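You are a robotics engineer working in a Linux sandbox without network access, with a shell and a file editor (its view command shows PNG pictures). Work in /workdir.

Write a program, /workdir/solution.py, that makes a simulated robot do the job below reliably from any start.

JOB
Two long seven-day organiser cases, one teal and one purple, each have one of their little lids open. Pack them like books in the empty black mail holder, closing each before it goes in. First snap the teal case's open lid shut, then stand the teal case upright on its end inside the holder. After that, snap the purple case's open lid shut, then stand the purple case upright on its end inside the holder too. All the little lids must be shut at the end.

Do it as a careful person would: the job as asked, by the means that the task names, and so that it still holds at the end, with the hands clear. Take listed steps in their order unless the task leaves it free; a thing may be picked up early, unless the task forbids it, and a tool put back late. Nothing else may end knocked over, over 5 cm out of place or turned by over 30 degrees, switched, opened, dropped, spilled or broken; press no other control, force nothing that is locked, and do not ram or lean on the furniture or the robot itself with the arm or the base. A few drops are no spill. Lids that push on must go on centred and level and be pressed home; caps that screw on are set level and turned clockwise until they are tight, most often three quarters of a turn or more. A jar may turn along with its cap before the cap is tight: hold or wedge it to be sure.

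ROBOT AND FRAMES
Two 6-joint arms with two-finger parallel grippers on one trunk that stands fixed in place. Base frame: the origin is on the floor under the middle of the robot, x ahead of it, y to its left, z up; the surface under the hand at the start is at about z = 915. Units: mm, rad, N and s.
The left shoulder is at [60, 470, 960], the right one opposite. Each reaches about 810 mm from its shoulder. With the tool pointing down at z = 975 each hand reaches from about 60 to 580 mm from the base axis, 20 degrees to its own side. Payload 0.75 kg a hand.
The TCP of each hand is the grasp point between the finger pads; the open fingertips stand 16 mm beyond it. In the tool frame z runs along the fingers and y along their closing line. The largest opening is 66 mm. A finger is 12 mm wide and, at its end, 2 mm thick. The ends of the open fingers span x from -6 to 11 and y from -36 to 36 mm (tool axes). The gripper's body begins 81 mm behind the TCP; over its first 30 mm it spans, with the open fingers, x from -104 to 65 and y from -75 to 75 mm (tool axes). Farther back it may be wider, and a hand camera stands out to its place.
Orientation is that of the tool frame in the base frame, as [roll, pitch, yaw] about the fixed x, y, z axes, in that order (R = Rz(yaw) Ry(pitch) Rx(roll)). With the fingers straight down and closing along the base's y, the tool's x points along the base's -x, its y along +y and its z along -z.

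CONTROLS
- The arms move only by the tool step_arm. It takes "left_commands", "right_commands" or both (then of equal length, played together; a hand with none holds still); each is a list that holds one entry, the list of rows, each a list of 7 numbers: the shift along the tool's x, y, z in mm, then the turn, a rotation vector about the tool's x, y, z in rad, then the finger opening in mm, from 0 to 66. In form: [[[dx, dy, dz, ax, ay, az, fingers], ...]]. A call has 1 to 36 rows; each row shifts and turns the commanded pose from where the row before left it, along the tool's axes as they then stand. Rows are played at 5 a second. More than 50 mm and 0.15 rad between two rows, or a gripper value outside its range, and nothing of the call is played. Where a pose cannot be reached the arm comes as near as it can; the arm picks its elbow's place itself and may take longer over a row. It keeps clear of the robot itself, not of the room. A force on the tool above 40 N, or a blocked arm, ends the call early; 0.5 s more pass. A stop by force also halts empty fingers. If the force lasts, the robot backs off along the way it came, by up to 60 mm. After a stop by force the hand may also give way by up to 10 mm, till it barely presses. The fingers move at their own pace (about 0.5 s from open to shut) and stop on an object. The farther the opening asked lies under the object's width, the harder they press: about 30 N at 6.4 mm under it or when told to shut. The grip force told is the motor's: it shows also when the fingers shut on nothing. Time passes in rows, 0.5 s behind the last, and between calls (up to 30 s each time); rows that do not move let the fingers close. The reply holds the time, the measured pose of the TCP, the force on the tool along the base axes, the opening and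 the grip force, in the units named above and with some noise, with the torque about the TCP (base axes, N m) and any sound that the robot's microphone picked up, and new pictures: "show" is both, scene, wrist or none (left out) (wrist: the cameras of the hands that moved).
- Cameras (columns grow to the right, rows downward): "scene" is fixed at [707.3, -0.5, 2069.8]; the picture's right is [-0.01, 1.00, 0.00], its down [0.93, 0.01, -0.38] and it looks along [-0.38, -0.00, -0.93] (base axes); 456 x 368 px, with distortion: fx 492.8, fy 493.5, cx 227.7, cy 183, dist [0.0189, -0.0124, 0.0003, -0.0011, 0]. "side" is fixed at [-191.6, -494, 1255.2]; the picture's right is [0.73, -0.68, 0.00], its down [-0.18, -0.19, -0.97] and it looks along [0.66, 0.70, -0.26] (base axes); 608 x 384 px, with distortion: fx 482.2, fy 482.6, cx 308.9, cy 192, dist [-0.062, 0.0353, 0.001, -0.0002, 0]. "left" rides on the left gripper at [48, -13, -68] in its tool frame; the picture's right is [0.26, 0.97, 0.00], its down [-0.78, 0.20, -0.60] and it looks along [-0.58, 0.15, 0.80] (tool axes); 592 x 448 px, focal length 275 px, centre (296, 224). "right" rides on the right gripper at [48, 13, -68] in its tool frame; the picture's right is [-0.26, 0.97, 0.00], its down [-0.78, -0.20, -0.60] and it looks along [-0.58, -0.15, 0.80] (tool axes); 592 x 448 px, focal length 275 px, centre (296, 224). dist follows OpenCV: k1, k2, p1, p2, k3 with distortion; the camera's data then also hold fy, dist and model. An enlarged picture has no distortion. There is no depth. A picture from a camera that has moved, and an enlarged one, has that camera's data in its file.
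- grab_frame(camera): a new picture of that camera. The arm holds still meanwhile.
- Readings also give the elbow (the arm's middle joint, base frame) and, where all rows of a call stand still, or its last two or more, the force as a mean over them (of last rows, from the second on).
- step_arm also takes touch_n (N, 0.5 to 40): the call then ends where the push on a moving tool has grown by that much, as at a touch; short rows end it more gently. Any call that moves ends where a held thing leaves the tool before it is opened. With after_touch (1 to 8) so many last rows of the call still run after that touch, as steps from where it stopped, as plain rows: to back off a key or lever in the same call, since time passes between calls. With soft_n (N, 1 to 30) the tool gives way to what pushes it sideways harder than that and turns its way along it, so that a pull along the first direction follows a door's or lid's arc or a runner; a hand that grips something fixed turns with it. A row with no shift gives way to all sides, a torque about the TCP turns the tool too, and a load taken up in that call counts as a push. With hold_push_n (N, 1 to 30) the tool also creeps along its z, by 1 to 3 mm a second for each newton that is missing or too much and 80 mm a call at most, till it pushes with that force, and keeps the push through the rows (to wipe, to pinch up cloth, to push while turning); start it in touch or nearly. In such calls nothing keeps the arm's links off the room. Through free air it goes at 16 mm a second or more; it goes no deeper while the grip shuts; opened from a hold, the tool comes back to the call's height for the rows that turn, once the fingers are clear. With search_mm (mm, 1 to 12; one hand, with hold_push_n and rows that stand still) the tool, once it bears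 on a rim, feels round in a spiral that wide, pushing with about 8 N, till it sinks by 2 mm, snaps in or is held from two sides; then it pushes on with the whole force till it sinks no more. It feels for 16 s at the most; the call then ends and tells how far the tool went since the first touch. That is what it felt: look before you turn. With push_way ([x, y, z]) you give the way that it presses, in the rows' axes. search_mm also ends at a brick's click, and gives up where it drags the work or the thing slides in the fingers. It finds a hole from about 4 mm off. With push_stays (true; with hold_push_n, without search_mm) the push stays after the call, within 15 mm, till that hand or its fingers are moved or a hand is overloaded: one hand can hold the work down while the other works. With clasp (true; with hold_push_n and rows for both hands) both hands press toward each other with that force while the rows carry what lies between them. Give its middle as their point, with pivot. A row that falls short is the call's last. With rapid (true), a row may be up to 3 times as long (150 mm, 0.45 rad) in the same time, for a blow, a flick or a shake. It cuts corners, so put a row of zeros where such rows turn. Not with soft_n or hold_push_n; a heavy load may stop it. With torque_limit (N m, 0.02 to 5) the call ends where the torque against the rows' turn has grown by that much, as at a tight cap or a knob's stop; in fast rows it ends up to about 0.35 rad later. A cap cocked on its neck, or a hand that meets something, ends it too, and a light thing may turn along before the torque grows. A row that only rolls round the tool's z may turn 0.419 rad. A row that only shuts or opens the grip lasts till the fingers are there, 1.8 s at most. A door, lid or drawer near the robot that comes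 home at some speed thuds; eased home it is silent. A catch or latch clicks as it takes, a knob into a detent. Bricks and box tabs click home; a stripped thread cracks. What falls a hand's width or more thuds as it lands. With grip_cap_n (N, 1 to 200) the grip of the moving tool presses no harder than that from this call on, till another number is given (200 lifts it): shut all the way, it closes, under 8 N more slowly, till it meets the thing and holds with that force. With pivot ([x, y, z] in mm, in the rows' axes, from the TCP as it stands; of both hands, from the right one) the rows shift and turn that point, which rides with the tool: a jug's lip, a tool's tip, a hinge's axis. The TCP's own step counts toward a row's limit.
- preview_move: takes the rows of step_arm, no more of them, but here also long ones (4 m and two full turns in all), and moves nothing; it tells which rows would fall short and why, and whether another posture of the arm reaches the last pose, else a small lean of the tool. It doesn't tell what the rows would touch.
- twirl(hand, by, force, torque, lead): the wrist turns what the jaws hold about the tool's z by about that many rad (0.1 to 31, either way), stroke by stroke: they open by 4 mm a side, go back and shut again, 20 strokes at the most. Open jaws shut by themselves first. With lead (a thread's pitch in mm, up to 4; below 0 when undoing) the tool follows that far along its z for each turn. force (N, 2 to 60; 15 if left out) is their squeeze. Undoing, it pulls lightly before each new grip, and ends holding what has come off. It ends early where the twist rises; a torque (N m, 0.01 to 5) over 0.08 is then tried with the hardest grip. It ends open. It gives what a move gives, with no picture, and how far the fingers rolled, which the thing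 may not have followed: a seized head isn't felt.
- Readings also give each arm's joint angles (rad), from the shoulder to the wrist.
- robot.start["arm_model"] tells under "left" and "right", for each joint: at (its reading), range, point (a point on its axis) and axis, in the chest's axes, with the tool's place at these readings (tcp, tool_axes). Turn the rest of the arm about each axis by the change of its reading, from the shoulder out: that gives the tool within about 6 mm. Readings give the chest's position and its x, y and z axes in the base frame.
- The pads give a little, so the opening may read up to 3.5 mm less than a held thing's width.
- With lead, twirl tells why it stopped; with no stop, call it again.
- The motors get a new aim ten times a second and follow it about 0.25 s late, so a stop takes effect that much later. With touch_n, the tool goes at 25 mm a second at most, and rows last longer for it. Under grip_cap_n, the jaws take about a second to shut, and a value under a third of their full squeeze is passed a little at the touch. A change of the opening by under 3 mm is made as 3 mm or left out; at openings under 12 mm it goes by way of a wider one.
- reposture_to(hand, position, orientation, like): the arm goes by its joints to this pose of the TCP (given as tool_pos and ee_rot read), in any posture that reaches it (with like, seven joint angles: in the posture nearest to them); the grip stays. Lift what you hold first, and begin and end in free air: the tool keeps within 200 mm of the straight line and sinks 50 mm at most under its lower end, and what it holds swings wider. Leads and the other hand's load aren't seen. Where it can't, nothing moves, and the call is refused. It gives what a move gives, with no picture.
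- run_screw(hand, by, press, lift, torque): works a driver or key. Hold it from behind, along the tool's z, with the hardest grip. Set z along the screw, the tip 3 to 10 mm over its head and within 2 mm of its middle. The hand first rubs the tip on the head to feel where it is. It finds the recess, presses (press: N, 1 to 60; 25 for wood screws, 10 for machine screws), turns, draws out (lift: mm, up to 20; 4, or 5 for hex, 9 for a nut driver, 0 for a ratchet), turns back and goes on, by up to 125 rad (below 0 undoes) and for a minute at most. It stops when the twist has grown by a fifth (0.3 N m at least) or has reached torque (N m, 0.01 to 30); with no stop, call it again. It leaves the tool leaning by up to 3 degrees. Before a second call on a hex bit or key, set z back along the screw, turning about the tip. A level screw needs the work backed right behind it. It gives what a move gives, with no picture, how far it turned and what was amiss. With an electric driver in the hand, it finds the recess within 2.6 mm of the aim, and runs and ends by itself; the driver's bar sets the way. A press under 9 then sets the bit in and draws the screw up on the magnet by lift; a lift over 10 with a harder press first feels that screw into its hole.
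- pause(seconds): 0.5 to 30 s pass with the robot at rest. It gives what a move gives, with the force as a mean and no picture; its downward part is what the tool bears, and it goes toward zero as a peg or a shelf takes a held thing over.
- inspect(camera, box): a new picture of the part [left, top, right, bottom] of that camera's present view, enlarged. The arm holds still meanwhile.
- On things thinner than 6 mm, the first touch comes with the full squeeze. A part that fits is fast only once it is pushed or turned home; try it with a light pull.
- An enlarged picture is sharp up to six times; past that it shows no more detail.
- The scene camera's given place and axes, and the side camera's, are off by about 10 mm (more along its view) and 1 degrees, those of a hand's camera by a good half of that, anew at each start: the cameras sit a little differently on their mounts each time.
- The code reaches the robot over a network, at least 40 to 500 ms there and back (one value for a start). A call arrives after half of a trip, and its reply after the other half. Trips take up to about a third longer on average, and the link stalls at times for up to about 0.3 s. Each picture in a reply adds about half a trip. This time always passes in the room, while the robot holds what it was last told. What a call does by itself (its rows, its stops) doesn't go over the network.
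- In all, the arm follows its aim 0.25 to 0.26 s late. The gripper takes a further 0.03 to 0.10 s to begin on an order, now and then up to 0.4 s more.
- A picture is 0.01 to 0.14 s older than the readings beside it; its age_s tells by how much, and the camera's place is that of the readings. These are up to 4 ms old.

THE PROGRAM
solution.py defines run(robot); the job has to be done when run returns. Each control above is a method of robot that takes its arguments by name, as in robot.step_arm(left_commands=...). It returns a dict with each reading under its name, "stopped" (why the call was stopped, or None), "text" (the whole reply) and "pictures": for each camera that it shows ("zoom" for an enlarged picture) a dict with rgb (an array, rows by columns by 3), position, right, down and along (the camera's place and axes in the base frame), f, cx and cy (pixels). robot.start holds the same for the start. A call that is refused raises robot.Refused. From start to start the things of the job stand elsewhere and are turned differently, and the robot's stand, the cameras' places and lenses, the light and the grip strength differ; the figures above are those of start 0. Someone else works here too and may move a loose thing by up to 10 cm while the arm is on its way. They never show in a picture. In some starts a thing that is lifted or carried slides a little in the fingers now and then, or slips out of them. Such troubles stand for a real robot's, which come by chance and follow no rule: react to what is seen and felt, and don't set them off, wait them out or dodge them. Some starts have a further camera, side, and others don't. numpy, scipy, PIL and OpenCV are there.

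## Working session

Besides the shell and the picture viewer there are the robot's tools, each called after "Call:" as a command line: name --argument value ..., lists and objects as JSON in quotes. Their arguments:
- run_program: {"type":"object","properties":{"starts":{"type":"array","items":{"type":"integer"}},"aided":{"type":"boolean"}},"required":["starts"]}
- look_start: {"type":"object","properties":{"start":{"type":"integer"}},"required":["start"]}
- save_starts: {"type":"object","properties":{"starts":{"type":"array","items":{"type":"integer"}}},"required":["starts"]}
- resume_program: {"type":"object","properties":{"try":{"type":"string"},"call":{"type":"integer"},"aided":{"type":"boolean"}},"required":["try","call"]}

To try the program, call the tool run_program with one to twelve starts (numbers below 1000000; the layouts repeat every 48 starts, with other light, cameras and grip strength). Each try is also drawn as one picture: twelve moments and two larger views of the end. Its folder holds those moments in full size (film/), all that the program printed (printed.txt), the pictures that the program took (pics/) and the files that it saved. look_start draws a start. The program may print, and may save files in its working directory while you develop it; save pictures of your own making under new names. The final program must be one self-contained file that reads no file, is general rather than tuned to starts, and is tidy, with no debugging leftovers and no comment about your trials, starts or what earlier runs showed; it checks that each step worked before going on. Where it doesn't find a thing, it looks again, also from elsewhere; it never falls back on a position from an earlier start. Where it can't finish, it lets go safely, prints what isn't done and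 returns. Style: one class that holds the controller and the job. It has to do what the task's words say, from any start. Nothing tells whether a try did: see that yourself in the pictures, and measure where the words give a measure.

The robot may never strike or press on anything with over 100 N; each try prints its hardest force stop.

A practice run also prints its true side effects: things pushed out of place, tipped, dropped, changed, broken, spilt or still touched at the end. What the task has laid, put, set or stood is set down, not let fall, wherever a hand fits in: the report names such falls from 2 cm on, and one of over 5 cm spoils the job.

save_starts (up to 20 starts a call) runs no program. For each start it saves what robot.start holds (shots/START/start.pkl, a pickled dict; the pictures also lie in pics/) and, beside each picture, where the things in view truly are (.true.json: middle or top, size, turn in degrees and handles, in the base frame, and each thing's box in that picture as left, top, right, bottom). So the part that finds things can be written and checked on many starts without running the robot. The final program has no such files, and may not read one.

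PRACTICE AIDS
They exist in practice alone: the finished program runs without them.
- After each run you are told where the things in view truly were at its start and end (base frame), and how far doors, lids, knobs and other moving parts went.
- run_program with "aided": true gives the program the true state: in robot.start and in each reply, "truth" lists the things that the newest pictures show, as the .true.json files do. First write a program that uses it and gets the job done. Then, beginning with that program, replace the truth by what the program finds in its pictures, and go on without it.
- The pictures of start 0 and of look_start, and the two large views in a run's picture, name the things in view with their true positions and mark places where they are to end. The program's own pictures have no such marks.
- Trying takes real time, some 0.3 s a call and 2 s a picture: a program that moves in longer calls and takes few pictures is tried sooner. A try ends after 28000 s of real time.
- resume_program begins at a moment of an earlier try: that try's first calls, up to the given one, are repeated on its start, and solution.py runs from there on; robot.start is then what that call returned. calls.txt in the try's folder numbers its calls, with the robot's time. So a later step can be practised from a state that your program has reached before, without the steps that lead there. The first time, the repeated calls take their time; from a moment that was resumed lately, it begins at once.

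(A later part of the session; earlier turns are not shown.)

Call:
run_program --starts '[626,629,631,635,637,640,644,650,654,659,664,669]' --aided false

```text
start 626: the program ran to its end; ended at 910 s after 468 calls; force stops 0; side effects: none; picture: runs/028_start626/film.png
truly, at the start (base frame, mm): wednesday lid middle [449.0, 206.0, 971.0], turned to 70.0 degrees (shut 0.0, open 110.0); pill organiser middle [440.0, 215.0, 928.0], turned -134.0 degrees; mail holder top [251.0, 279.0, 919.0], turned 45.0 degrees; spare friday lid middle [406.0, 63.0, 971.0], turned to 70.0 degrees (shut 0.0, open 110.0); pill organiser middle [445.0, 120.0, 928.0], turned -135.0 degrees; mail holder middle [251.0, 279.0, 1040.0], turned 45.0 degrees; thursday lid middle [410.0, 196.0, 943.0], turned to -0.0 degrees (shut 0.0, open 110.0); friday lid middle [387.0, 171.0, 943.0], turned to -0.0 degrees (shut 0.0, open 110.0); saturday lid middle [364.0, 147.0, 943.0], turned to -0.0 degrees (shut 0.0, open 110.0); tuesday lid middle [457.0, 245.0, 943.0], turned to -0.0 degrees (shut 0.0, open 110.0); monday lid middle [481.0, 270.0, 943.0], turned to -0.0 degrees (shut 0.0, open 110.0); leaf magnet middle [488.0, 573.0, 1213.0], turned -45.0 degrees; sunday lid middle [504.0, 295.0, 943.0], turned to -0.0 degrees (shut 0.0, open 110.0); spare tuesday lid middle [464.0, 150.0, 943.0], turned to -0.0 degrees (shut 0.0, open 110.0); spare wednesday lid middle [440.0, 126.0, 943.0], turned to -0.0 degrees (shut 0.0, open 110.0); spare monday lid middle [488.0, 174.0, 943.0], turned to -0.0 degrees (shut 0.0, open 110.0)
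truly, at the end (base frame, mm): wednesday lid middle [283.0, 287.0, 1038.0], turned to 0.0 degrees (shut 0.0, open 110.0); pill organiser middle [267.0, 292.0, 1038.0], turned 143.0 degrees; spare friday lid middle [218.0, 234.0, 1106.0], turned to 0.0 degrees (shut 0.0, open 110.0); pill organiser middle [206.0, 247.0, 1038.0], turned 145.0 degrees; spare saturday lid middle [218.0, 234.0, 1140.0], turned to 0.0 degrees (shut 0.0, open 110.0); spare thursday lid middle [218.0, 234.0, 1072.0], turned to 0.0 degrees (shut 0.0, open 110.0); spare wednesday lid middle [218.0, 234.0, 1038.0], turned to 0.0 degrees (shut 0.0, open 110.0); spare tuesday lid middle [218.0, 234.0, 1004.0], turned to 0.0 degrees (shut 0.0, open 110.0); mail holder middle [251.0, 279.0, 1040.0], turned 45.0 degrees; spare monday lid middle [218.0, 234.0, 970.0], turned to 0.0 degrees (shut 0.0, open 110.0); friday lid middle [283.0, 287.0, 1106.0], turned to 0.0 degrees (shut 0.0, open 110.0); saturday lid middle [283.0, 287.0, 1140.0], turned to 0.0 degrees (shut 0.0, open 110.0); spare sunday lid middle [218.0, 234.0, 936.0], turned to 0.0 degrees (shut 0.0, open 110.0); thursday lid middle [283.0, 287.0, 1072.0], turned to 0.0 degrees (shut 0.0, open 110.0); tuesday lid middle [283.0, 287.0, 1004.0], turned to 0.0 degrees (shut 0.0, open 110.0); monday lid middle [283.0, 287.0, 970.0], turned to 0.0 degrees (shut 0.0, open 110.0)
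truly, parts that move: wednesday lid turns from 0 (shut) to 110 (open) degrees: 70 at the start, -0 to 70 on the way, 0 at the end; spare friday lid turns from 0 (shut) to 110 (open) degrees: 70 at the start, -0 to 70 on the way, 0 at the end; thursday lid turns from 0 (shut) to 110 (open) degrees: -0 at the start, -0 to -0 on the way, 0 at the end; friday lid turns from 0 (shut) to 110 (open) degrees: -0 at the start, -0 to 0.1 on the way, 0 at the end; saturday lid turns from 0 (shut) to 110 (open) degrees: -0 at the start, -0 to -0 on the way, 0 at the end; tuesday lid turns from 0 (shut) to 110 (open) degrees: -0 at the start, -0 to -0 on the way, 0 at the end; monday lid turns from 0 (shut) to 110 (open) degrees: -0 at the start, -0 to -0 on the way, 0 at the end; sunday lid turns from 0 (shut) to 110 (open) degrees: -0 at the start, -0 to -0 on the way, -0 at the end

start 629: the program ran to its end; ended at 667 s after 346 calls; force stops 0; side effects: none; picture: runs/028_start629/film.png
truly, at the start (base frame, mm): wednesday lid middle [432.0, 162.0, 971.0], turned to 70.0 degrees (shut 0.0, open 110.0); pill organiser middle [421.0, 168.0, 928.0], turned -118.0 degrees; mail holder top [286.0, 244.0, 919.0], turned 45.0 degrees; spare friday lid middle [487.0, 49.0, 971.0], turned to 70.0 degrees (shut 0.0, open 110.0); pill organiser middle [517.0, 111.0, 928.0], turned -126.0 degrees; mail holder middle [286.0, 244.0, 1040.0], turned 45.0 degrees; tuesday lid middle [430.0, 201.0, 943.0], turned to -0.0 degrees (shut 0.0, open 110.0); monday lid middle [446.0, 231.0, 943.0], turned to -0.0 degrees (shut 0.0, open 110.0); thursday lid middle [397.0, 142.0, 943.0], turned to -0.0 degrees (shut 0.0, open 110.0); sunday lid middle [462.0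, 261.0, 943.0], turned to -0.0 degrees (shut 0.0, open 110.0); friday lid middle [381.0, 112.0, 943.0], turned to -0.0 degrees (shut 0.0, open 110.0); saturday lid middle [365.0, 82.0, 943.0], turned to -0.0 degrees (shut 0.0, open 110.0); spare saturday lid middle [450.0, 33.0, 943.0], turned to -0.0 degrees (shut 0.0, open 110.0); spare wednesday lid middle [510.0, 116.0, 943.0], turned to -0.0 degrees (shut 0.0, open 110.0); spare tuesday lid middle [530.0, 143.0, 943.0], turned to -0.0 degrees (shut 0.0, open 110.0); spare thursday lid middle [490.0, 88.0, 943.0], turned to -0.0 degrees (shut 0.0, open 110.0)
truly, at the end (base frame, mm): wednesday lid middle [313.0, 250.0, 1038.0], turned to 0.0 degrees (shut 0.0, open 110.0); pill organiser middle [307.0, 266.0, 1038.0], turned -35.0 degrees; mail holder top [286.0, 244.0, 919.0], turned 45.0 degrees; spare friday lid middle [258.0, 197.0, 1106.0], turned to 0.0 degrees (shut 0.0, open 110.0); pill organiser middle [244.0, 208.0, 1038.0], turned 144.0 degrees; spare saturday lid middle [258.0, 197.0, 1140.0], turned to 0.0 degrees (shut 0.0, open 110.0); spare thursday lid middle [258.0, 197.0, 1072.0], turned to 0.0 degrees (shut 0.0, open 110.0); spare wednesday lid middle [258.0, 197.0, 1038.0], turned to 0.0 degrees (shut 0.0, open 110.0); spare tuesday lid middle [258.0, 197.0, 1004.0], turned to 0.0 degrees (shut 0.0, open 110.0); mail holder middle [286.0, 244.0, 1040.0], turned 45.0 degrees; spare monday lid middle [258.0, 197.0, 970.0], turned to 0.0 degrees (shut 0.0, open 110.0); monday lid middle [313.0, 250.0, 1106.0], turned to 0.0 degrees (shut 0.0, open 110.0); sunday lid middle [313.0, 250.0, 1140.0], turned to 0.0 degrees (shut 0.0, open 110.0); tuesday lid middle [313.0, 250.0, 1072.0], turned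 to 0.0 degrees (shut 0.0, open 110.0); spare sunday lid middle [258.0, 197.0, 936.0], turned to 0.0 degrees (shut 0.0, open 110.0); thursday lid middle [313.0, 250.0, 1004.0], turned to 0.0 degrees (shut 0.0, open 110.0)
truly, parts that move: wednesday lid turns from 0 (shut) to 110 (open) degrees: 70 at the start, -0 to 70 on the way, 0 at the end; spare friday lid turns from 0 (shut) to 110 (open) degrees: 70 at the start, -0 to 70 on the way, 0 at the end; tuesday lid turns from 0 (shut) to 110 (open) degrees: -0 at the start, -0 to -0 on the way, 0 at the end; monday lid turns from 0 (shut) to 110 (open) degrees: -0 at the start, -0 to -0 on the way, 0 at the end; thursday lid turns from 0 (shut) to 110 (open) degrees: -0 at the start, -0 to -0 on the way, 0 at the end; sunday lid turns from 0 (shut) to 110 (open) degrees: -0 at the start, -0 to -0 on the way, 0 at the end; friday lid turns from 0 (shut) to 110 (open) degrees: -0 at the start, -0 to -0 on the way, 0 at the end; saturday lid turns from 0 (shut) to 110 (open) degrees: -0 at the start, -0 to -0 on the way, 0 at the end

start 631: the program ran to its end; ended at 554 s after 313 calls; force stops 0; side effects: none; picture: runs/028_start631/film.png
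truly, at the start (base frame, mm): wednesday lid middle [512.0, -22.0, 971.0], turned to 70.0 degrees (shut 0.0, open 110.0); pill organiser middle [514.0, -34.0, 928.0], turned 8.0 degrees; mail holder top [475.0, 120.0, 919.0], turned 0.0 degrees; spare friday lid middle [569.0, -107.0, 971.0], turned to 70.0 degrees (shut 0.0, open 110.0); pill organiser middle [501.0, -118.0, 928.0], turned -1.0 degrees; spare sunday lid middle [399.0, -124.0, 943.0], turned to -0.0 degrees (shut 0.0, open 110.0); mail holder middle [475.0, 120.0, 1040.0], turned 0.0 degrees; sunday lid middle [414.0, -57.0, 943.0], turned to -0.0 degrees (shut 0.0, open 110.0); spare monday lid middle [433.0, -125.0, 943.0], turned to -0.0 degrees (shut 0.0, open 110.0); monday lid middle [448.0, -52.0, 943.0], turned to -0.0 degrees (shut 0.0, open 110.0); spare tuesday lid middle [467.0, -126.0, 943.0], turned to -0.0 degrees (shut 0.0, open 110.0); tuesday lid middle [481.0, -47.0, 943.0], turned to -0.0 degrees (shut 0.0, open 110.0); spare wednesday lid middle [501.0, -126.0, 943.0], turned to -0.0 degrees (shut 0.0, open 110.0); sun lotion tube middle [505.0, -265.0, 965.0], turned -155.0 degrees; spare thursday lid middle [535.0, -127.0, 943.0], turned to -0.0 degrees (shut 0.0, open 110.0); thursday lid middle [549.0, -38.0, 943.0], turned to -0.0 degrees (shut 0.0, open 110.0)
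truly, at the end (base frame, mm): wednesday lid middle [523.0, 102.0, 1038.0], turned to 0.0 degrees (shut 0.0, open 110.0); pill organiser middle [536.0, 114.0, 1038.0], turned -87.0 degrees; mail holder top [475.0, 120.0, 919.0], turned 0.0 degrees; spare friday lid middle [433.0, 102.0, 970.0], turned to 0.0 degrees (shut 0.0, open 110.0); pill organiser middle [444.0, 115.0, 1038.0], turned -87.0 degrees
truly, parts that move: wednesday lid turns from 0 (shut) to 110 (open) degrees: 70 at the start, -0 to 70 on the way, 0 at the end; spare friday lid turns from 0 (shut) to 110 (open) degrees: 70 at the start, -0 to 70 on the way, 0 at the end; spare sunday lid turns from 0 (shut) to 110 (open) degrees: -0 at the start, -0 to -0 on the way, 0 at the end; sunday lid turns from 0 (shut) to 110 (open) degrees: -0 at the start, -0 to -0 on the way, 0 at the end; spare monday lid turns from 0 (shut) to 110 (open) degrees: -0 at the start, -0 to -0 on the way, 0 at the end; monday lid turns from 0 (shut) to 110 (open) degrees: -0 at the start, -0 to -0 on the way, 0 at the end; spare tuesday lid turns from 0 (shut) to 110 (open) degrees: -0 at the start, -0 to -0 on the way, 0 at the end; tuesday lid turns from 0 (shut) to 110 (open) degrees: -0 at the start, -0 to -0 on the way, 0 at the end

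start 635: the program ran to its end; ended at 541 s after 293 calls; force stops 0; side effects: none; picture: runs/028_start635/film.png
truly, at the start (base frame, mm): wednesday lid middle [392.0, 284.0, 971.0], turned to 70.0 degrees (shut 0.0, open 110.0); pill organiser middle [400.0, 274.0, 928.0], turned 39.0 degrees; mail holder top [216.0, 244.0, 919.0], turned 45.0 degrees; spare friday lid middle [438.0, 123.0, 971.0], turned to 70.0 degrees (shut 0.0, open 110.0); pill organiser middle [395.0, 69.0, 928.0], turned 40.0 degrees; mail holder middle [216.0, 244.0, 1040.0], turned 45.0 degrees; monday lid middle [352.0, 225.0, 943.0], turned to -0.0 degrees (shut 0.0, open 110.0); sunday lid middle [326.0, 204.0, 943.0], turned to -0.0 degrees (shut 0.0, open 110.0); tuesday lid middle [379.0, 247.0, 943.0], turned to -0.0 degrees (shut 0.0, open 110.0); thursday lid middle [432.0, 289.0, 943.0], turned to -0.0 degrees (shut 0.0, open 110.0); friday lid middle [458.0, 310.0, 943.0], turned to -0.0 degrees (shut 0.0, open 110.0); saturday lid middle [485.0, 332.0, 943.0], turned to -0.0 degrees (shut 0.0, open 110.0); supper plan note middle [456.0, 541.0, 1100.0], turned -45.0 degrees; leaf magnet middle [453.0, 538.0, 1213.0], turned -45.0 degrees; spare thursday lid middle [426.0, 85.0, 943.0], turned to -0.0 degrees (shut 0.0, open 110.0); spare saturday lid middle [478.0, 129.0, 943.0], turned to -0.0 degrees (shut 0.0, open 110.0)
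truly, at the end (base frame, mm): wednesday lid middle [237.0, 248.0, 1038.0], turned to 0.0 degrees (shut 0.0, open 110.0); pill organiser middle [244.0, 264.0, 1038.0], turned -30.0 degrees; mail holder top [216.0, 244.0, 919.0], turned 45.0 degrees; spare friday lid middle [183.0, 184.0, 970.0], turned to 0.0 degrees (shut 0.0, open 110.0); pill organiser middle [181.0, 201.0, 1038.0], turned -32.0 degrees; spare monday lid middle [183.0, 184.0, 1106.0], turned to 0.0 degrees (shut 0.0, open 110.0); spare sunday lid middle [183.0, 184.0, 1140.0], turned to -0.0 degrees (shut 0.0, open 110.0); spare tuesday lid middle [183.0, 184.0, 1072.0], turned to 0.0 degrees (shut 0.0, open 110.0); spare wednesday lid middle [183.0, 184.0, 1038.0], turned to 0.0 degrees (shut 0.0, open 110.0); mail holder middle [216.0, 244.0, 1040.0], turned 45.0 degrees; monday lid middle [237.0, 248.0, 1106.0], turned to 0.0 degrees (shut 0.0, open 110.0); sunday lid middle [237.0, 248.0, 1140.0], turned to 0.0 degrees (shut 0.0, open 110.0); spare thursday lid middle [183.0, 184.0, 1004.0], turned to 0.0 degrees (shut 0.0, open 110.0); tuesday lid middle [237.0, 248.0, 1072.0], turned to 0.0 degrees (shut 0.0, open 110.0); thursday lid middle [237.0, 248.0, 1004.0], turned to 0.0 degrees (shut 0.0, open 110.0); spare saturday lid middle [183.0, 184.0, 936.0], turned to 0.0 degrees (shut 0.0, open 110.0)
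truly, parts that move: wednesday lid turns from 0 (shut) to 110 (open) degrees: 70 at the start, -0 to 70 on the way, 0 at the end; spare friday lid turns from 0 (shut) to 110 (open) degrees: 70 at the start, -0 to 70 on the way, 0 at the end; monday lid turns from 0 (shut) to 110 (open) degrees: -0 at the start, -0 to -0 on the way, 0 at the end; sunday lid turns from 0 (shut) to 110 (open) degrees: -0 at the start, -0 to -0 on the way, 0 at the end; tuesday lid turns from 0 (shut) to 110 (open) degrees: -0 at the start, -0 to -0 on the way, 0 at the end; thursday lid turns from 0 (shut) to 110 (open) degrees: -0 at the start, -0 to -0 on the way, 0 at the end; friday lid turns from 0 (shut) to 110 (open) degrees: -0 at the start, -0 to -0 on the way, 0 at the end; saturday lid turns from 0 (shut) to 110 (open) degrees: -0 at the start, -0 to -0 on the way, 0 at the end

start 637: the program ran to its end; ended at 420 s after 241 calls; force stops 1, the hardest at 40 N; side effects: none; picture: runs/028_start637/film.png
truly, at the start (base frame, mm): wednesday lid middle [400.0, -33.0, 971.0], turned to 70.0 degrees (shut 0.0, open 110.0); pill organiser middle [400.0, -20.0, 928.0], turned -180.0 degrees; mail holder top [374.0, 116.0, 920.0], turned -1.0 degrees; spare friday lid middle [394.0, -113.0, 971.0], turned to 70.0 degrees (shut 0.0, open 110.0); pill organiser middle [463.0, -122.0, 928.0], turned 162.0 degrees; mail holder middle [374.0, 116.0, 1040.0], turned -1.0 degrees; saturday lid middle [298.0, -12.0, 943.0], turned to -0.0 degrees (shut 0.0, open 110.0); friday lid middle [332.0, -12.0, 943.0], turned to -0.0 degrees (shut 0.0, open 110.0); thursday lid middle [366.0, -12.0, 943.0], turned to -0.0 degrees (shut 0.0, open 110.0);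 spare saturday lid middle [369.0, -82.0, 943.0], turned to -0.0 degrees (shut 0.0, open 110.0); sun lotion tube middle [405.0, -265.0, 965.0], turned -155.0 degrees; spare thursday lid middle [433.0, -104.0, 943.0], turned to -0.0 degrees (shut 0.0, open 110.0); hand cream tube middle [470.0, -245.0, 982.0], turned -165.0 degrees; tuesday lid middle [434.0, -12.0, 943.0], turned to -0.0 degrees (shut 0.0, open 110.0); spare wednesday lid middle [466.0, -114.0, 943.0], turned to -0.0 degrees (shut 0.0, open 110.0); spare tuesday lid middle [498.0, -125.0, 943.0], turned to -0.0 degrees (shut 0.0, open 110.0)
truly, at the end (base frame, mm): wednesday lid middle [315.0, 97.0, 1038.0], turned to 0.0 degrees (shut 0.0, open 110.0); pill organiser middle [307.0, 112.0, 1038.0], turned 92.0 degrees; mail holder top [374.0, 116.0, 919.0], turned -1.0 degrees; spare friday lid middle [434.0, 102.0, 1106.0], turned to 0.0 degrees (shut 0.0, open 110.0); pill organiser middle [429.0, 118.0, 1038.0], turned 93.0 degrees; friday lid middle [315.0, 97.0, 1106.0], turned to -0.0 degrees (shut 0.0, open 110.0); saturday lid middle [315.0, 97.0, 1140.0], turned to 0.0 degrees (shut 0.0, open 110.0); thursday lid middle [315.0, 97.0, 1072.0], turned to 0.0 degrees (shut 0.0, open 110.0); tuesday lid middle [315.0, 97.0, 1004.0], turned to 0.0 degrees (shut 0.0, open 110.0)
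truly, parts that move: wednesday lid turns from 0 (shut) to 110 (open) degrees: 70 at the start, -0 to 70 on the way, 0 at the end; spare friday lid turns from 0 (shut) to 110 (open) degrees: 70 at the start, -0 to 70 on the way, 0 at the end; saturday lid turns from 0 (shut) to 110 (open) degrees: -0 at the start, -0 to -0 on the way, 0 at the end; friday lid turns from 0 (shut) to 110 (open) degrees: -0 at the start, -0 to -0 on the way, -0 at the end; thursday lid turns from 0 (shut) to 110 (open) degrees: -0 at the start, -0 to -0 on the way, 0 at the end; spare saturday lid turns from 0 (shut) to 110 (open) degrees: -0 at the start, -0 to -0 on the way, 0 at the end; spare thursday lid turns from 0 (shut) to 110 (open) degrees: -0 at the start, -0 to -0 on the way, 0 at the end; tuesday lid turns from 0 (shut) to 110 (open) degrees: -0 at the start, -0 to -0 on the way, 0 at the end

start 640: the program ran to its end; ended at 969 s after 518 calls; force stops 1, the hardest at 40 N; side effects: none; picture: runs/028_start640/film.png
truly, at the start (base frame, mm): wednesday lid middle [317.0, 204.0, 971.0], turned to 70.0 degrees (shut 0.0, open 110.0); pill organiser middle [312.0, 216.0, 928.0], turned -156.0 degrees; mail holder top [216.0, 315.0, 919.0], turned 45.0 degrees; spare friday lid middle [371.0, 99.0, 971.0], turned to 70.0 degrees (shut 0.0, open 110.0); pill organiser middle [410.0, 156.0, 928.0], turned -135.0 degrees; supper plan note middle [456.0, 612.0, 1100.0], turned -45.0 degrees; mail holder middle [216.0, 315.0, 1040.0], turned 45.0 degrees; plumber magnet middle [596.0, 469.0, 1185.0], turned -45.0 degrees; pizza magnet middle [592.0, 472.0, 1105.0], turned -45.0 degrees; sunday lid middle [402.0, 265.0, 943.0], turned to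 -0.0 degrees (shut 0.0, open 110.0); monday lid middle [371.0, 251.0, 943.0], turned to -0.0 degrees (shut 0.0, open 110.0); lawn magnet middle [589.0, 476.0, 1025.0], turned -45.0 degrees; tuesday lid middle [340.0, 237.0, 943.0], turned to -0.0 degrees (shut 0.0, open 110.0); thursday lid middle [277.0, 209.0, 943.0], turned to -0.0 degrees (shut 0.0, open 110.0); spare sunday lid middle [476.0, 233.0, 943.0], turned to -0.0 degrees (shut 0.0, open 110.0); spare monday lid middle [452.0, 209.0, 943.0], turned to -0.0 degrees (shut 0.0, open 110.0)
truly, at the end (base frame, mm): wednesday lid middle [272.0, 347.0, 1038.0], turned to 0.0 degrees (shut 0.0, open 110.0); pill organiser middle [255.0, 352.0, 1038.0], turned -19.0 degrees; mail holder top [216.0, 315.0, 919.0], turned 46.0 degrees; spare friday lid middle [175.0, 257.0, 1106.0], turned to 0.0 degrees (shut 0.0, open 110.0); pill organiser middle [177.0, 274.0, 1038.0], turned 146.0 degrees; spare saturday lid middle [175.0, 257.0, 1140.0], turned to 0.0 degrees (shut 0.0, open 110.0); spare thursday lid middle [175.0, 257.0, 1072.0], turned to 0.0 degrees (shut 0.0, open 110.0); spare wednesday lid middle [175.0, 257.0, 1038.0], turned to 0.0 degrees (shut 0.0, open 110.0); spare tuesday lid middle [175.0, 257.0, 1004.0], turned to 0.0 degrees (shut 0.0, open 110.0); spare monday lid middle [175.0, 257.0, 970.0], turned to 0.0 degrees (shut 0.0, open 110.0); mail holder middle [216.0, 315.0, 1040.0], turned 46.0 degrees; spare sunday lid middle [175.0, 257.0, 936.0], turned to 0.0 degrees (shut 0.0, open 110.0); friday lid middle [272.0, 347.0, 1106.0], turned to 0.0 degrees (shut 0.0, open 110.0); saturday lid middle [272.0, 347.0, 1140.0], turned to 0.0 degrees (shut 0.0, open 110.0); thursday lid middle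 [272.0, 347.0, 1072.0], turned to 0.0 degrees (shut 0.0, open 110.0); tuesday lid middle [272.0, 347.0, 1004.0], turned to 0.0 degrees (shut 0.0, open 110.0)
truly, parts that move: wednesday lid turns from 0 (shut) to 110 (open) degrees: 70 at the start, -0 to 70 on the way, 0 at the end; spare friday lid turns from 0 (shut) to 110 (open) degrees: 70 at the start, -0 to 70 on the way, 0 at the end; sunday lid turns from 0 (shut) to 110 (open) degrees: -0 at the start, -0 to -0 on the way, 0 at the end; monday lid turns from 0 (shut) to 110 (open) degrees: -0 at the start, -0 to -0 on the way, 0 at the end; tuesday lid turns from 0 (shut) to 110 (open) degrees: -0 at the start, -0 to -0 on the way, 0 at the end; thursday lid turns from 0 (shut) to 110 (open) degrees: -0 at the start, -0 to -0 on the way, 0 at the end; spare sunday lid turns from 0 (shut) to 110 (open) degrees: -0 at the start, -0 to -0 on the way, 0 at the end; spare monday lid turns from 0 (shut) to 110 (open) degrees: -0 at the start, -0 to -0 on the way, 0 at the end
setback: the teal case has slipped out of the fingers
setback: the right hand is held up

start 644: the program ran to its end; ended at 435 s after 229 calls; force stops 0; side effects: none; picture: runs/028_start644/film.png
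truly, at the start (base frame, mm): wednesday lid middle [394.0, -92.0, 971.0], turned to 70.0 degrees (shut 0.0, open 110.0); pill organiser middle [392.0, -104.0, 928.0], turned -11.0 degrees; mail holder top [375.0, 20.0, 919.0], turned 0.0 degrees; spare friday lid middle [340.0, -222.0, 971.0], turned to 70.0 degrees (shut 0.0, open 110.0); pill organiser middle [409.0, -220.0, 928.0], turned 171.0 degrees; sun lotion tube middle [405.0, -365.0, 965.0], turned -155.0 degrees; hand cream tube middle [470.0, -345.0, 982.0], turned -165.0 degrees; craft glue bottle middle [455.0, -450.0, 990.0], turned 180.0 degrees; spare wednesday lid middle [410.0, -212.0, 943.0], turned to -0.0 degrees (shut 0.0, open 110.0); spare thursday lid middle [377.0, -207.0, 943.0], turned to -0.0 degrees (shut 0.0, open 110.0); spare tuesday lid middle [444.0, -217.0, 943.0], turned to -0.0 degrees (shut 0.0, open 110.0); spare monday lid middle [477.0, -223.0, 943.0], turned to -0.0 degrees (shut 0.0, open 110.0); spare saturday lid middle [309.0, -196.0, 943.0], turned to -0.0 degrees (shut 0.0, open 110.0); powder jar middle [605.0, -375.0, 982.0], turned -120.0 degrees; spare sunday lid middle [511.0, -228.0, 943.0], turned to -0.0 degrees (shut 0.0, open 110.0); supplement bottle middle [580.0, -465.0, 970.0], turned 180.0 degrees
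truly, at the end (base frame, mm): wednesday lid middle [342.0, 1.0, 1038.0], turned to 0.0 degrees (shut 0.0, open 110.0); pill organiser middle [333.0, 16.0, 1038.0], turned 89.0 degrees; spare friday lid middle [435.0, 3.0, 1106.0], turned to 0.0 degrees (shut 0.0, open 110.0); pill organiser middle [427.0, 18.0, 1038.0], turned 90.0 degrees; friday lid middle [342.0, 1.0, 1106.0], turned to 0.0 degrees (shut 0.0, open 110.0); saturday lid middle [342.0, 1.0, 1140.0], turned to -0.0 degrees (shut 0.0, open 110.0); thursday lid middle [342.0, 1.0, 1072.0], turned to -0.0 degrees (shut 0.0, open 110.0)
truly, parts that move: wednesday lid turns from 0 (shut) to 110 (open) degrees: 70 at the start, -0 to 70 on the way, 0 at the end; spare friday lid turns from 0 (shut) to 110 (open) degrees: 70 at the start, -0 to 70 on the way, 0 at the end; spare wednesday lid turns from 0 (shut) to 110 (open) degrees: -0 at the start, -0 to -0 on the way, 0 at the end; spare thursday lid turns from 0 (shut) to 110 (open) degrees: -0 at the start, -0 to -0 on the way, 0 at the end; spare tuesday lid turns from 0 (shut) to 110 (open) degrees: -0 at the start, -0 to -0 on the way, 0 at the end; spare monday lid turns from 0 (shut) to 110 (open) degrees: -0 at the start, -0 to -0 on the way, 0 at the end; spare saturday lid turns from 0 (shut) to 110 (open) degrees: -0 at the start, -0 to -0 on the way, 0 at the end; spare sunday lid turns from 0 (shut) to 110 (open) degrees: -0 at the start, -0 to -0 on the way, 0 at the end

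start 650: the program ran to its end; ended at 771 s after 414 calls; force stops 0; side effects: none; picture: runs/028_start650/film.png
truly, at the start (base frame, mm): wednesday lid middle [412.0, 224.0, 971.0], turned to 70.0 degrees (shut 0.0, open 110.0); pill organiser middle [403.0, 233.0, 928.0], turned -135.0 degrees; mail holder top [286.0, 315.0, 919.0], turned 45.0 degrees; spare friday lid middle [476.0, 191.0, 971.0], turned to 70.0 degrees (shut 0.0, open 110.0); pill organiser middle [452.0, 127.0, 928.0], turned 59.0 degrees; mail holder middle [286.0, 315.0, 1040.0], turned 45.0 degrees; monday lid middle [445.0, 287.0, 943.0], turned to -0.0 degrees (shut 0.0, open 110.0); tuesday lid middle [421.0, 263.0, 943.0], turned to -0.0 degrees (shut 0.0, open 110.0); sunday lid middle [469.0, 311.0, 943.0], turned to -0.0 degrees (shut 0.0, open 110.0); thursday lid middle [373.0, 215.0, 943.0], turned to -0.0 degrees (shut 0.0, open 110.0); friday lid middle [349.0, 191.0, 943.0], turned to -0.0 degrees (shut 0.0, open 110.0); supper plan note middle [527.0, 612.0, 1100.0], turned -45.0 degrees; leaf magnet middle [523.0, 608.0, 1213.0], turned -45.0 degrees; saturday lid middle [325.0, 167.0, 943.0], turned to -0.0 degrees (shut 0.0, open 110.0); spare saturday lid middle [512.0, 210.0, 943.0], turned to -0.0 degrees (shut 0.0, open 110.0); pizza magnet middle [663.0, 472.0, 1105.0], turned -45.0 degrees
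truly, at the end (base frame, mm): wednesday lid middle [342.0, 347.0, 1038.0], turned to 0.0 degrees (shut 0.0, open 110.0); pill organiser middle [325.0, 352.0, 1038.0], turned 132.0 degrees; mail holder top [286.0, 315.0, 919.0], turned 45.0 degrees; spare friday lid middle [272.0, 272.0, 970.0], turned to 0.0 degrees (shut 0.0, open 110.0); pill organiser middle [270.0, 289.0, 1038.0], turned -43.0 degrees; spare monday lid middle [272.0, 272.0, 1106.0], turned to 0.0 degrees (shut 0.0, open 110.0); spare sunday lid middle [272.0, 272.0, 1140.0], turned to 0.0 degrees (shut 0.0, open 110.0); spare tuesday lid middle [272.0, 272.0, 1072.0], turned to 0.0 degrees (shut 0.0, open 110.0); spare wednesday lid middle [272.0, 272.0, 1038.0], turned to -0.0 degrees (shut 0.0, open 110.0); spare thursday lid middle [272.0, 272.0, 1004.0], turned to -0.0 degrees (shut 0.0, open 110.0); mail holder middle [286.0, 315.0, 1040.0], turned 45.0 degrees; spare saturday lid middle [272.0, 272.0, 936.0], turned to 0.0 degrees (shut 0.0, open 110.0); friday lid middle [342.0, 347.0, 1106.0], turned to 0.0 degrees (shut 0.0, open 110.0); saturday lid middle [342.0, 347.0, 1140.0], turned to 0.0 degrees (shut 0.0, open 110.0); thursday lid middle [342.0, 347.0, 1072.0], turned to 0.0 degrees (shut 0.0, open 110.0); tuesday lid middle [342.0, 347.0, 1004.0], turned to 0.0 degrees (shut 0.0, open 110.0)
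truly, parts that move: wednesday lid turns from 0 (shut) to 110 (open) degrees: 70 at the start, -0 to 70 on the way, 0 at the end; spare friday lid turns from 0 (shut) to 110 (open) degrees: 70 at the start, -0 to 70 on the way, 0 at the end; monday lid turns from 0 (shut) to 110 (open) degrees: -0 at the start, -0 to -0 on the way, 0 at the end; tuesday lid turns from 0 (shut) to 110 (open) degrees: -0 at the start, -0 to -0 on the way, 0 at the end; sunday lid turns from 0 (shut) to 110 (open) degrees: -0 at the start, -0 to -0 on the way, 0 at the end; thursday lid turns from 0 (shut) to 110 (open) degrees: -0 at the start, -0 to -0 on the way, 0 at the end; friday lid turns from 0 (shut) to 110 (open) degrees: -0 at the start, -0 to -0 on the way, 0 at the end; saturday lid turns from 0 (shut) to 110 (open) degrees: -0 at the start, -0 to -0 on the way, 0 at the end

start 654: the program ran to its end; ended at 497 s after 238 calls; force stops 1, the hardest at 40 N; side effects: none; picture: runs/028_start654/film.png
truly, at the start (base frame, mm): wednesday lid middle [367.0, -41.0, 971.0], turned to 70.0 degrees (shut 0.0, open 110.0); pill organiser middle [366.0, -28.0, 928.0], turned -174.0 degrees; mail holder top [375.0, 120.0, 919.0], turned 0.0 degrees; spare friday lid middle [332.0, -143.0, 971.0], turned to 70.0 degrees (shut 0.0, open 110.0); pill organiser middle [400.0, -130.0, 928.0], turned -180.0 degrees; mail holder middle [375.0, 120.0, 1040.0], turned 0.0 degrees; spare saturday lid middle [298.0, -122.0, 943.0], turned to -0.0 degrees (shut 0.0, open 110.0); spare thursday lid middle [366.0, -122.0, 943.0], turned to -0.0 degrees (shut 0.0, open 110.0); friday lid middle [298.0, -26.0, 943.0], turned to -0.0 degrees (shut 0.0,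 open 110.0); spare wednesday lid middle [400.0, -122.0, 943.0], turned to -0.0 degrees (shut 0.0, open 110.0); saturday lid middle [264.0, -30.0, 943.0], turned to -0.0 degrees (shut 0.0, open 110.0); thursday lid middle [331.0, -23.0, 943.0], turned to -0.0 degrees (shut 0.0, open 110.0); sun lotion tube middle [405.0, -265.0, 965.0], turned -155.0 degrees; spare tuesday lid middle [434.0, -122.0, 943.0], turned to -0.0 degrees (shut 0.0, open 110.0); tuesday lid middle [399.0, -17.0, 943.0], turned to -0.0 degrees (shut 0.0, open 110.0); hand cream tube middle [470.0, -245.0, 982.0], turned -165.0 degrees
truly, at the end (base frame, mm): wednesday lid middle [437.0, 105.0, 1038.0], turned to 0.0 degrees (shut 0.0, open 110.0); pill organiser middle [431.0, 121.0, 1038.0], turned 89.0 degrees; mail holder top [375.0, 120.0, 919.0], turned 0.0 degrees; spare friday lid middle [347.0, 102.0, 1106.0], turned to 0.0 degrees (shut 0.0, open 110.0); pill organiser middle [339.0, 117.0, 1038.0], turned 88.0 degrees; spare saturday lid middle [347.0, 102.0, 1140.0], turned to 0.0 degrees (shut 0.0, open 110.0); spare thursday lid middle [347.0, 102.0, 1072.0], turned to 0.0 degrees (shut 0.0, open 110.0); spare wednesday lid middle [347.0, 102.0, 1038.0], turned to 0.0 degrees (shut 0.0, open 110.0)
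truly, parts that move: wednesday lid turns from 0 (shut) to 110 (open) degrees: 70 at the start, -0 to 70 on the way, 0 at the end; spare friday lid turns from 0 (shut) to 110 (open) degrees: 70 at the start, -0 to 70 on the way, 0 at the end; spare saturday lid turns from 0 (shut) to 110 (open) degrees: -0 at the start, -0 to -0 on the way, 0 at the end; spare thursday lid turns from 0 (shut) to 110 (open) degrees: -0 at the start, -0 to -0 on the way, 0 at the end; friday lid turns from 0 (shut) to 110 (open) degrees: -0 at the start, -0 to -0 on the way, 0 at the end; spare wednesday lid turns from 0 (shut) to 110 (open) degrees: -0 at the start, -0 to -0 on the way, 0 at the end; saturday lid turns from 0 (shut) to 110 (open) degrees: -0 at the start, -0 to -0 on the way, 0 at the end; thursday lid turns from 0 (shut) to 110 (open) degrees: -0 at the start, -0 to -0 on the way, 0 at the end

start 659: the program ran to its end; ended at 428 s after 238 calls; force stops 0; side effects: none; picture: runs/028_start659/film.png
truly, at the start (base frame, mm): wednesday lid middle [326.0, -242.0, 971.0], turned to 70.0 degrees (shut 0.0, open 110.0); pill organiser middle [339.0, -242.0, 928.0], turned 88.0 degrees; mail holder top [425.0, -30.0, 919.0], turned 0.0 degrees; spare friday lid middle [444.0, -298.0, 971.0], turned to 70.0 degrees (shut 0.0, open 110.0); pill organiser middle [506.0, -268.0, 928.0], turned -165.0 degrees; sunday lid middle [343.0, -344.0, 943.0], turned to -0.0 degrees (shut 0.0, open 110.0); sun lotion tube middle [455.0, -415.0, 965.0], turned -155.0 degrees; monday lid middle [345.0, -310.0, 943.0], turned to -0.0 degrees (shut 0.0, open 110.0); tuesday lid middle [346.0, -276.0, 943.0], turned to -0.0 degrees (shut 0.0, open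 110.0); spare saturday lid middle [405.0, -286.0, 943.0], turned to -0.0 degrees (shut 0.0, open 110.0); craft glue bottle middle [505.0, -500.0, 990.0], turned -180.0 degrees; hand cream tube middle [520.0, -395.0, 982.0], turned -165.0 degrees; spare thursday lid middle [471.0, -269.0, 943.0], turned to -0.0 degrees (shut 0.0, open 110.0); thursday lid middle [348.0, -208.0, 943.0], turned to -0.0 degrees (shut 0.0, open 110.0); spare wednesday lid middle [504.0, -260.0, 943.0], turned to -0.0 degrees (shut 0.0, open 110.0); friday lid middle [350.0, -174.0, 943.0], turned to -0.0 degrees (shut 0.0, open 110.0)
truly, at the end (base frame, mm): wednesday lid middle [484.0, -51.0, 1038.0], turned to 0.0 degrees (shut 0.0, open 110.0); pill organiser middle [476.0, -35.0, 1038.0], turned 88.0 degrees; spare friday lid middle [389.0, -48.0, 970.0], turned to 0.0 degrees (shut 0.0, open 110.0); pill organiser middle [397.0, -33.0, 1038.0], turned -88.0 degrees; spare thursday lid middle [389.0, -48.0, 1004.0], turned to 0.0 degrees (shut 0.0, open 110.0); spare wednesday lid middle [389.0, -48.0, 1038.0], turned to 0.0 degrees (shut 0.0, open 110.0); spare saturday lid middle [389.0, -48.0, 936.0], turned to 0.0 degrees (shut 0.0, open 110.0); spare tuesday lid middle [389.0, -48.0, 1072.0], turned to 0.0 degrees (shut 0.0, open 110.0)
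truly, parts that move: wednesday lid turns from 0 (shut) to 110 (open) degrees: 70 at the start, -0 to 70 on the way, 0 at the end; spare friday lid turns from 0 (shut) to 110 (open) degrees: 70 at the start, -0 to 70 on the way, 0 at the end; sunday lid turns from 0 (shut) to 110 (open) degrees: -0 at the start, -0 to -0 on the way, 0 at the end; monday lid turns from 0 (shut) to 110 (open) degrees: -0 at the start, -0 to -0 on the way, 0 at the end; tuesday lid turns from 0 (shut) to 110 (open) degrees: -0 at the start, -0 to -0 on the way, 0 at the end; spare saturday lid turns from 0 (shut) to 110 (open) degrees: -0 at the start, -0 to -0 on the way, 0 at the end; spare thursday lid turns from 0 (shut) to 110 (open) degrees: -0 at the start, -0 to -0 on the way, 0 at the end; thursday lid turns from 0 (shut) to 110 (open) degrees: -0 at the start, -0 to -0 on the way, 0 at the end

start 664: the program ran to its end; ended at 764 s after 402 calls; force stops 0; side effects: none; picture: runs/028_start664/film.png
truly, at the start (base frame, mm): wednesday lid middle [305.0, 273.0, 971.0], turned to 70.0 degrees (shut 0.0, open 110.0); pill organiser middle [315.0, 266.0, 928.0], turned 55.0 degrees; mail holder top [216.0, 315.0, 919.0], turned 45.0 degrees; spare friday lid middle [396.0, 168.0, 971.0], turned to 70.0 degrees (shut 0.0, open 110.0); pill organiser middle [443.0, 218.0, 928.0], turned -144.0 degrees; mail holder middle [216.0, 315.0, 1040.0], turned 45.0 degrees; thursday lid middle [342.0, 289.0, 943.0], turned to -0.0 degrees (shut 0.0, open 110.0); friday lid middle [361.0, 317.0, 943.0], turned to -0.0 degrees (shut 0.0, open 110.0); saturday lid middle [381.0, 345.0, 943.0], turned to -0.0 degrees (shut 0.0, open 110.0); tuesday lid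 middle [303.0, 233.0, 943.0], turned to -0.0 degrees (shut 0.0, open 110.0); monday lid middle [283.0, 206.0, 943.0], turned to -0.0 degrees (shut 0.0, open 110.0); sunday lid middle [263.0, 178.0, 943.0], turned to -0.0 degrees (shut 0.0, open 110.0); spare thursday lid middle [411.0, 205.0, 943.0], turned to -0.0 degrees (shut 0.0, open 110.0); spare wednesday lid middle [439.0, 225.0, 943.0], turned to -0.0 degrees (shut 0.0, open 110.0); spare saturday lid middle [356.0, 165.0, 943.0], turned to -0.0 degrees (shut 0.0, open 110.0); spare tuesday lid middle [466.0, 245.0, 943.0], turned to -0.0 degrees (shut 0.0, open 110.0)
truly, at the end (base frame, mm): wednesday lid middle [269.0, 344.0, 1038.0], turned to 0.0 degrees (shut 0.0, open 110.0); pill organiser middle [253.0, 349.0, 1038.0], turned -22.0 degrees; spare friday lid middle [176.0, 254.0, 970.0], turned to 0.0 degrees (shut 0.0, open 110.0); pill organiser middle [182.0, 271.0, 1038.0], turned -36.0 degrees; spare sunday lid middle [176.0, 254.0, 1140.0], turned to 0.0 degrees (shut 0.0, open 110.0); spare monday lid middle [176.0, 254.0, 1106.0], turned to 0.0 degrees (shut 0.0, open 110.0); spare tuesday lid middle [176.0, 254.0, 1072.0], turned to 0.0 degrees (shut 0.0, open 110.0); spare wednesday lid middle [176.0, 254.0, 1038.0], turned to 0.0 degrees (shut 0.0, open 110.0); spare thursday lid middle [176.0, 254.0, 1004.0], turned to 0.0 degrees (shut 0.0, open 110.0); mail holder middle [216.0, 313.0, 1040.0], turned 45.0 degrees; spare saturday lid middle [176.0, 254.0, 936.0], turned to 0.0 degrees (shut 0.0, open 110.0); saturday lid middle [269.0, 344.0, 1140.0], turned to 0.0 degrees (shut 0.0, open 110.0); friday lid middle [269.0, 344.0, 1106.0], turned to 0.0 degrees (shut 0.0, open 110.0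); thursday lid middle [269.0, 344.0, 1072.0], turned to 0.0 degrees (shut 0.0, open 110.0); tuesday lid middle [269.0, 344.0, 1004.0], turned to 0.0 degrees (shut 0.0, open 110.0); monday lid middle [269.0, 344.0, 970.0], turned to 0.0 degrees (shut 0.0, open 110.0)
truly, parts that move: wednesday lid turns from 0 (shut) to 110 (open) degrees: 70 at the start, -0 to 70 on the way, 0 at the end; spare friday lid turns from 0 (shut) to 110 (open) degrees: 70 at the start, -0 to 70 on the way, 0 at the end; thursday lid turns from 0 (shut) to 110 (open) degrees: -0 at the start, -0 to -0 on the way, 0 at the end; friday lid turns from 0 (shut) to 110 (open) degrees: -0 at the start, -0 to -0 on the way, 0 at the end; saturday lid turns from 0 (shut) to 110 (open) degrees: -0 at the start, -0 to -0 on the way, 0 at the end; tuesday lid turns from 0 (shut) to 110 (open) degrees: -0 at the start, -0 to -0 on the way, 0 at the end; monday lid turns from 0 (shut) to 110 (open) degrees: -0 at the start, -0 to -0 on the way, 0 at the end; sunday lid turns from 0 (shut) to 110 (open) degrees: -0 at the start, -0 to -0 on the way, 0 at the end

start 669: the program ran to its end; ended at 842 s after 327 calls; force stops 0; side effects: none; picture: runs/028_start669/film.png
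truly, at the start (base frame, mm): wednesday lid middle [356.0, 133.0, 971.0], turned to 70.0 degrees (shut 0.0, open 110.0); pill organiser middle [347.0, 142.0, 928.0], turned -136.0 degrees; mail holder top [216.0, 244.0, 919.0], turned 45.0 degrees; spare friday lid middle [371.0, 28.0, 971.0], turned to 70.0 degrees (shut 0.0, open 110.0); pill organiser middle [410.0, 85.0, 928.0], turned -135.0 degrees; spare saturday lid middle [332.0, 19.0, 943.0], turned to -0.0 degrees (shut 0.0, open 110.0); saturday lid middle [268.0, 78.0, 943.0], turned to -0.0 degrees (shut 0.0, open 110.0); mail holder middle [216.0, 244.0, 1040.0], turned 45.0 degrees; friday lid middle [292.0, 101.0, 943.0], turned to -0.0 degrees (shut 0.0, open 110.0); spare thursday lid middle [380.0, 67.0, 943.0], turned to -0.0 degrees (shut 0.0, open 110.0); thursday lid middle [317.0, 125.0, 943.0], turned to -0.0 degrees (shut 0.0, open 110.0); spare wednesday lid middle [404.0, 91.0, 943.0], turned to -0.0 degrees (shut 0.0, open 110.0); spare tuesday lid middle [428.0, 115.0, 943.0], turned to -0.0 degrees (shut 0.0, open 110.0); monday lid middle [391.0, 195.0, 943.0], turned to -0.0 degrees (shut 0.0, open 110.0); tuesday lid middle [366.0, 172.0, 943.0], turned to -0.0 degrees (shut 0.0, open 110.0); sunday lid middle [415.0, 219.0, 943.0], turned to -0.0 degrees (shut 0.0, open 110.0)
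truly, at the end (base frame, mm): wednesday lid middle [238.0, 259.0, 1038.0], turned to 0.0 degrees (shut 0.0, open 110.0); pill organiser middle [229.0, 274.0, 1038.0], turned 145.0 degrees; mail holder top [216.0, 244.0, 919.0], turned 45.0 degrees; spare friday lid middle [187.0, 191.0, 1106.0], turned to -0.0 degrees (shut 0.0, open 110.0); pill organiser middle [171.0, 200.0, 1038.0], turned 143.0 degrees; spare saturday lid middle [187.0, 191.0, 1140.0], turned to 0.0 degrees (shut 0.0, open 110.0); spare thursday lid middle [187.0, 191.0, 1072.0], turned to 0.0 degrees (shut 0.0, open 110.0); spare wednesday lid middle [187.0, 191.0, 1038.0], turned to 0.0 degrees (shut 0.0, open 110.0); spare tuesday lid middle [187.0, 191.0, 1004.0], turned to 0.0 degrees (shut 0.0, open 110.0); mail holder middle [216.0, 244.0, 1040.0], turned 45.0 degrees; friday lid middle [238.0, 259.0, 1106.0], turned to 0.0 degrees (shut 0.0, open 110.0); saturday lid middle [238.0, 259.0, 1140.0], turned to 0.0 degrees (shut 0.0, open 110.0); thursday lid middle [238.0, 259.0, 1072.0], turned to 0.0 degrees (shut 0.0, open 110.0); spare monday lid middle [187.0, 191.0, 970.0], turned to 0.0 degrees (shut 0.0, open 110.0); tuesday lid middle [238.0, 259.0, 1004.0], turned to 0.0 degrees (shut 0.0, open 110.0); spare sunday lid middle [187.0, 191.0, 936.0], turned to 0.0 degrees (shut 0.0, open 110.0)
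truly, parts that move: wednesday lid turns from 0 (shut) to 110 (open) degrees: 70 at the start, -0 to 70 on the way, 0 at the end; spare friday lid turns from 0 (shut) to 110 (open) degrees: 70 at the start, -0 to 70 on the way, -0 at the end; spare saturday lid turns from 0 (shut) to 110 (open) degrees: -0 at the start, -0 to -0 on the way, 0 at the end; saturday lid turns from 0 (shut) to 110 (open) degrees: -0 at the start, -0 to -0 on the way, 0 at the end; friday lid turns from 0 (shut) to 110 (open) degrees: -0 at the start, -0 to -0 on the way, 0 at the end; spare thursday lid turns from 0 (shut) to 110 (open) degrees: -0 at the start, -0 to -0 on the way, 0 at the end; thursday lid turns from 0 (shut) to 110 (open) degrees: -0 at the start, -0 to -0 on the way, 0 at the end; spare wednesday lid turns from 0 (shut) to 110 (open) degrees: -0 at the start, -0 to -0 on the way, 0 at the end
setback: the teal case is not seen where it should be
setback: the teal case is not seen where it should be
setback: the teal case has been moved
```

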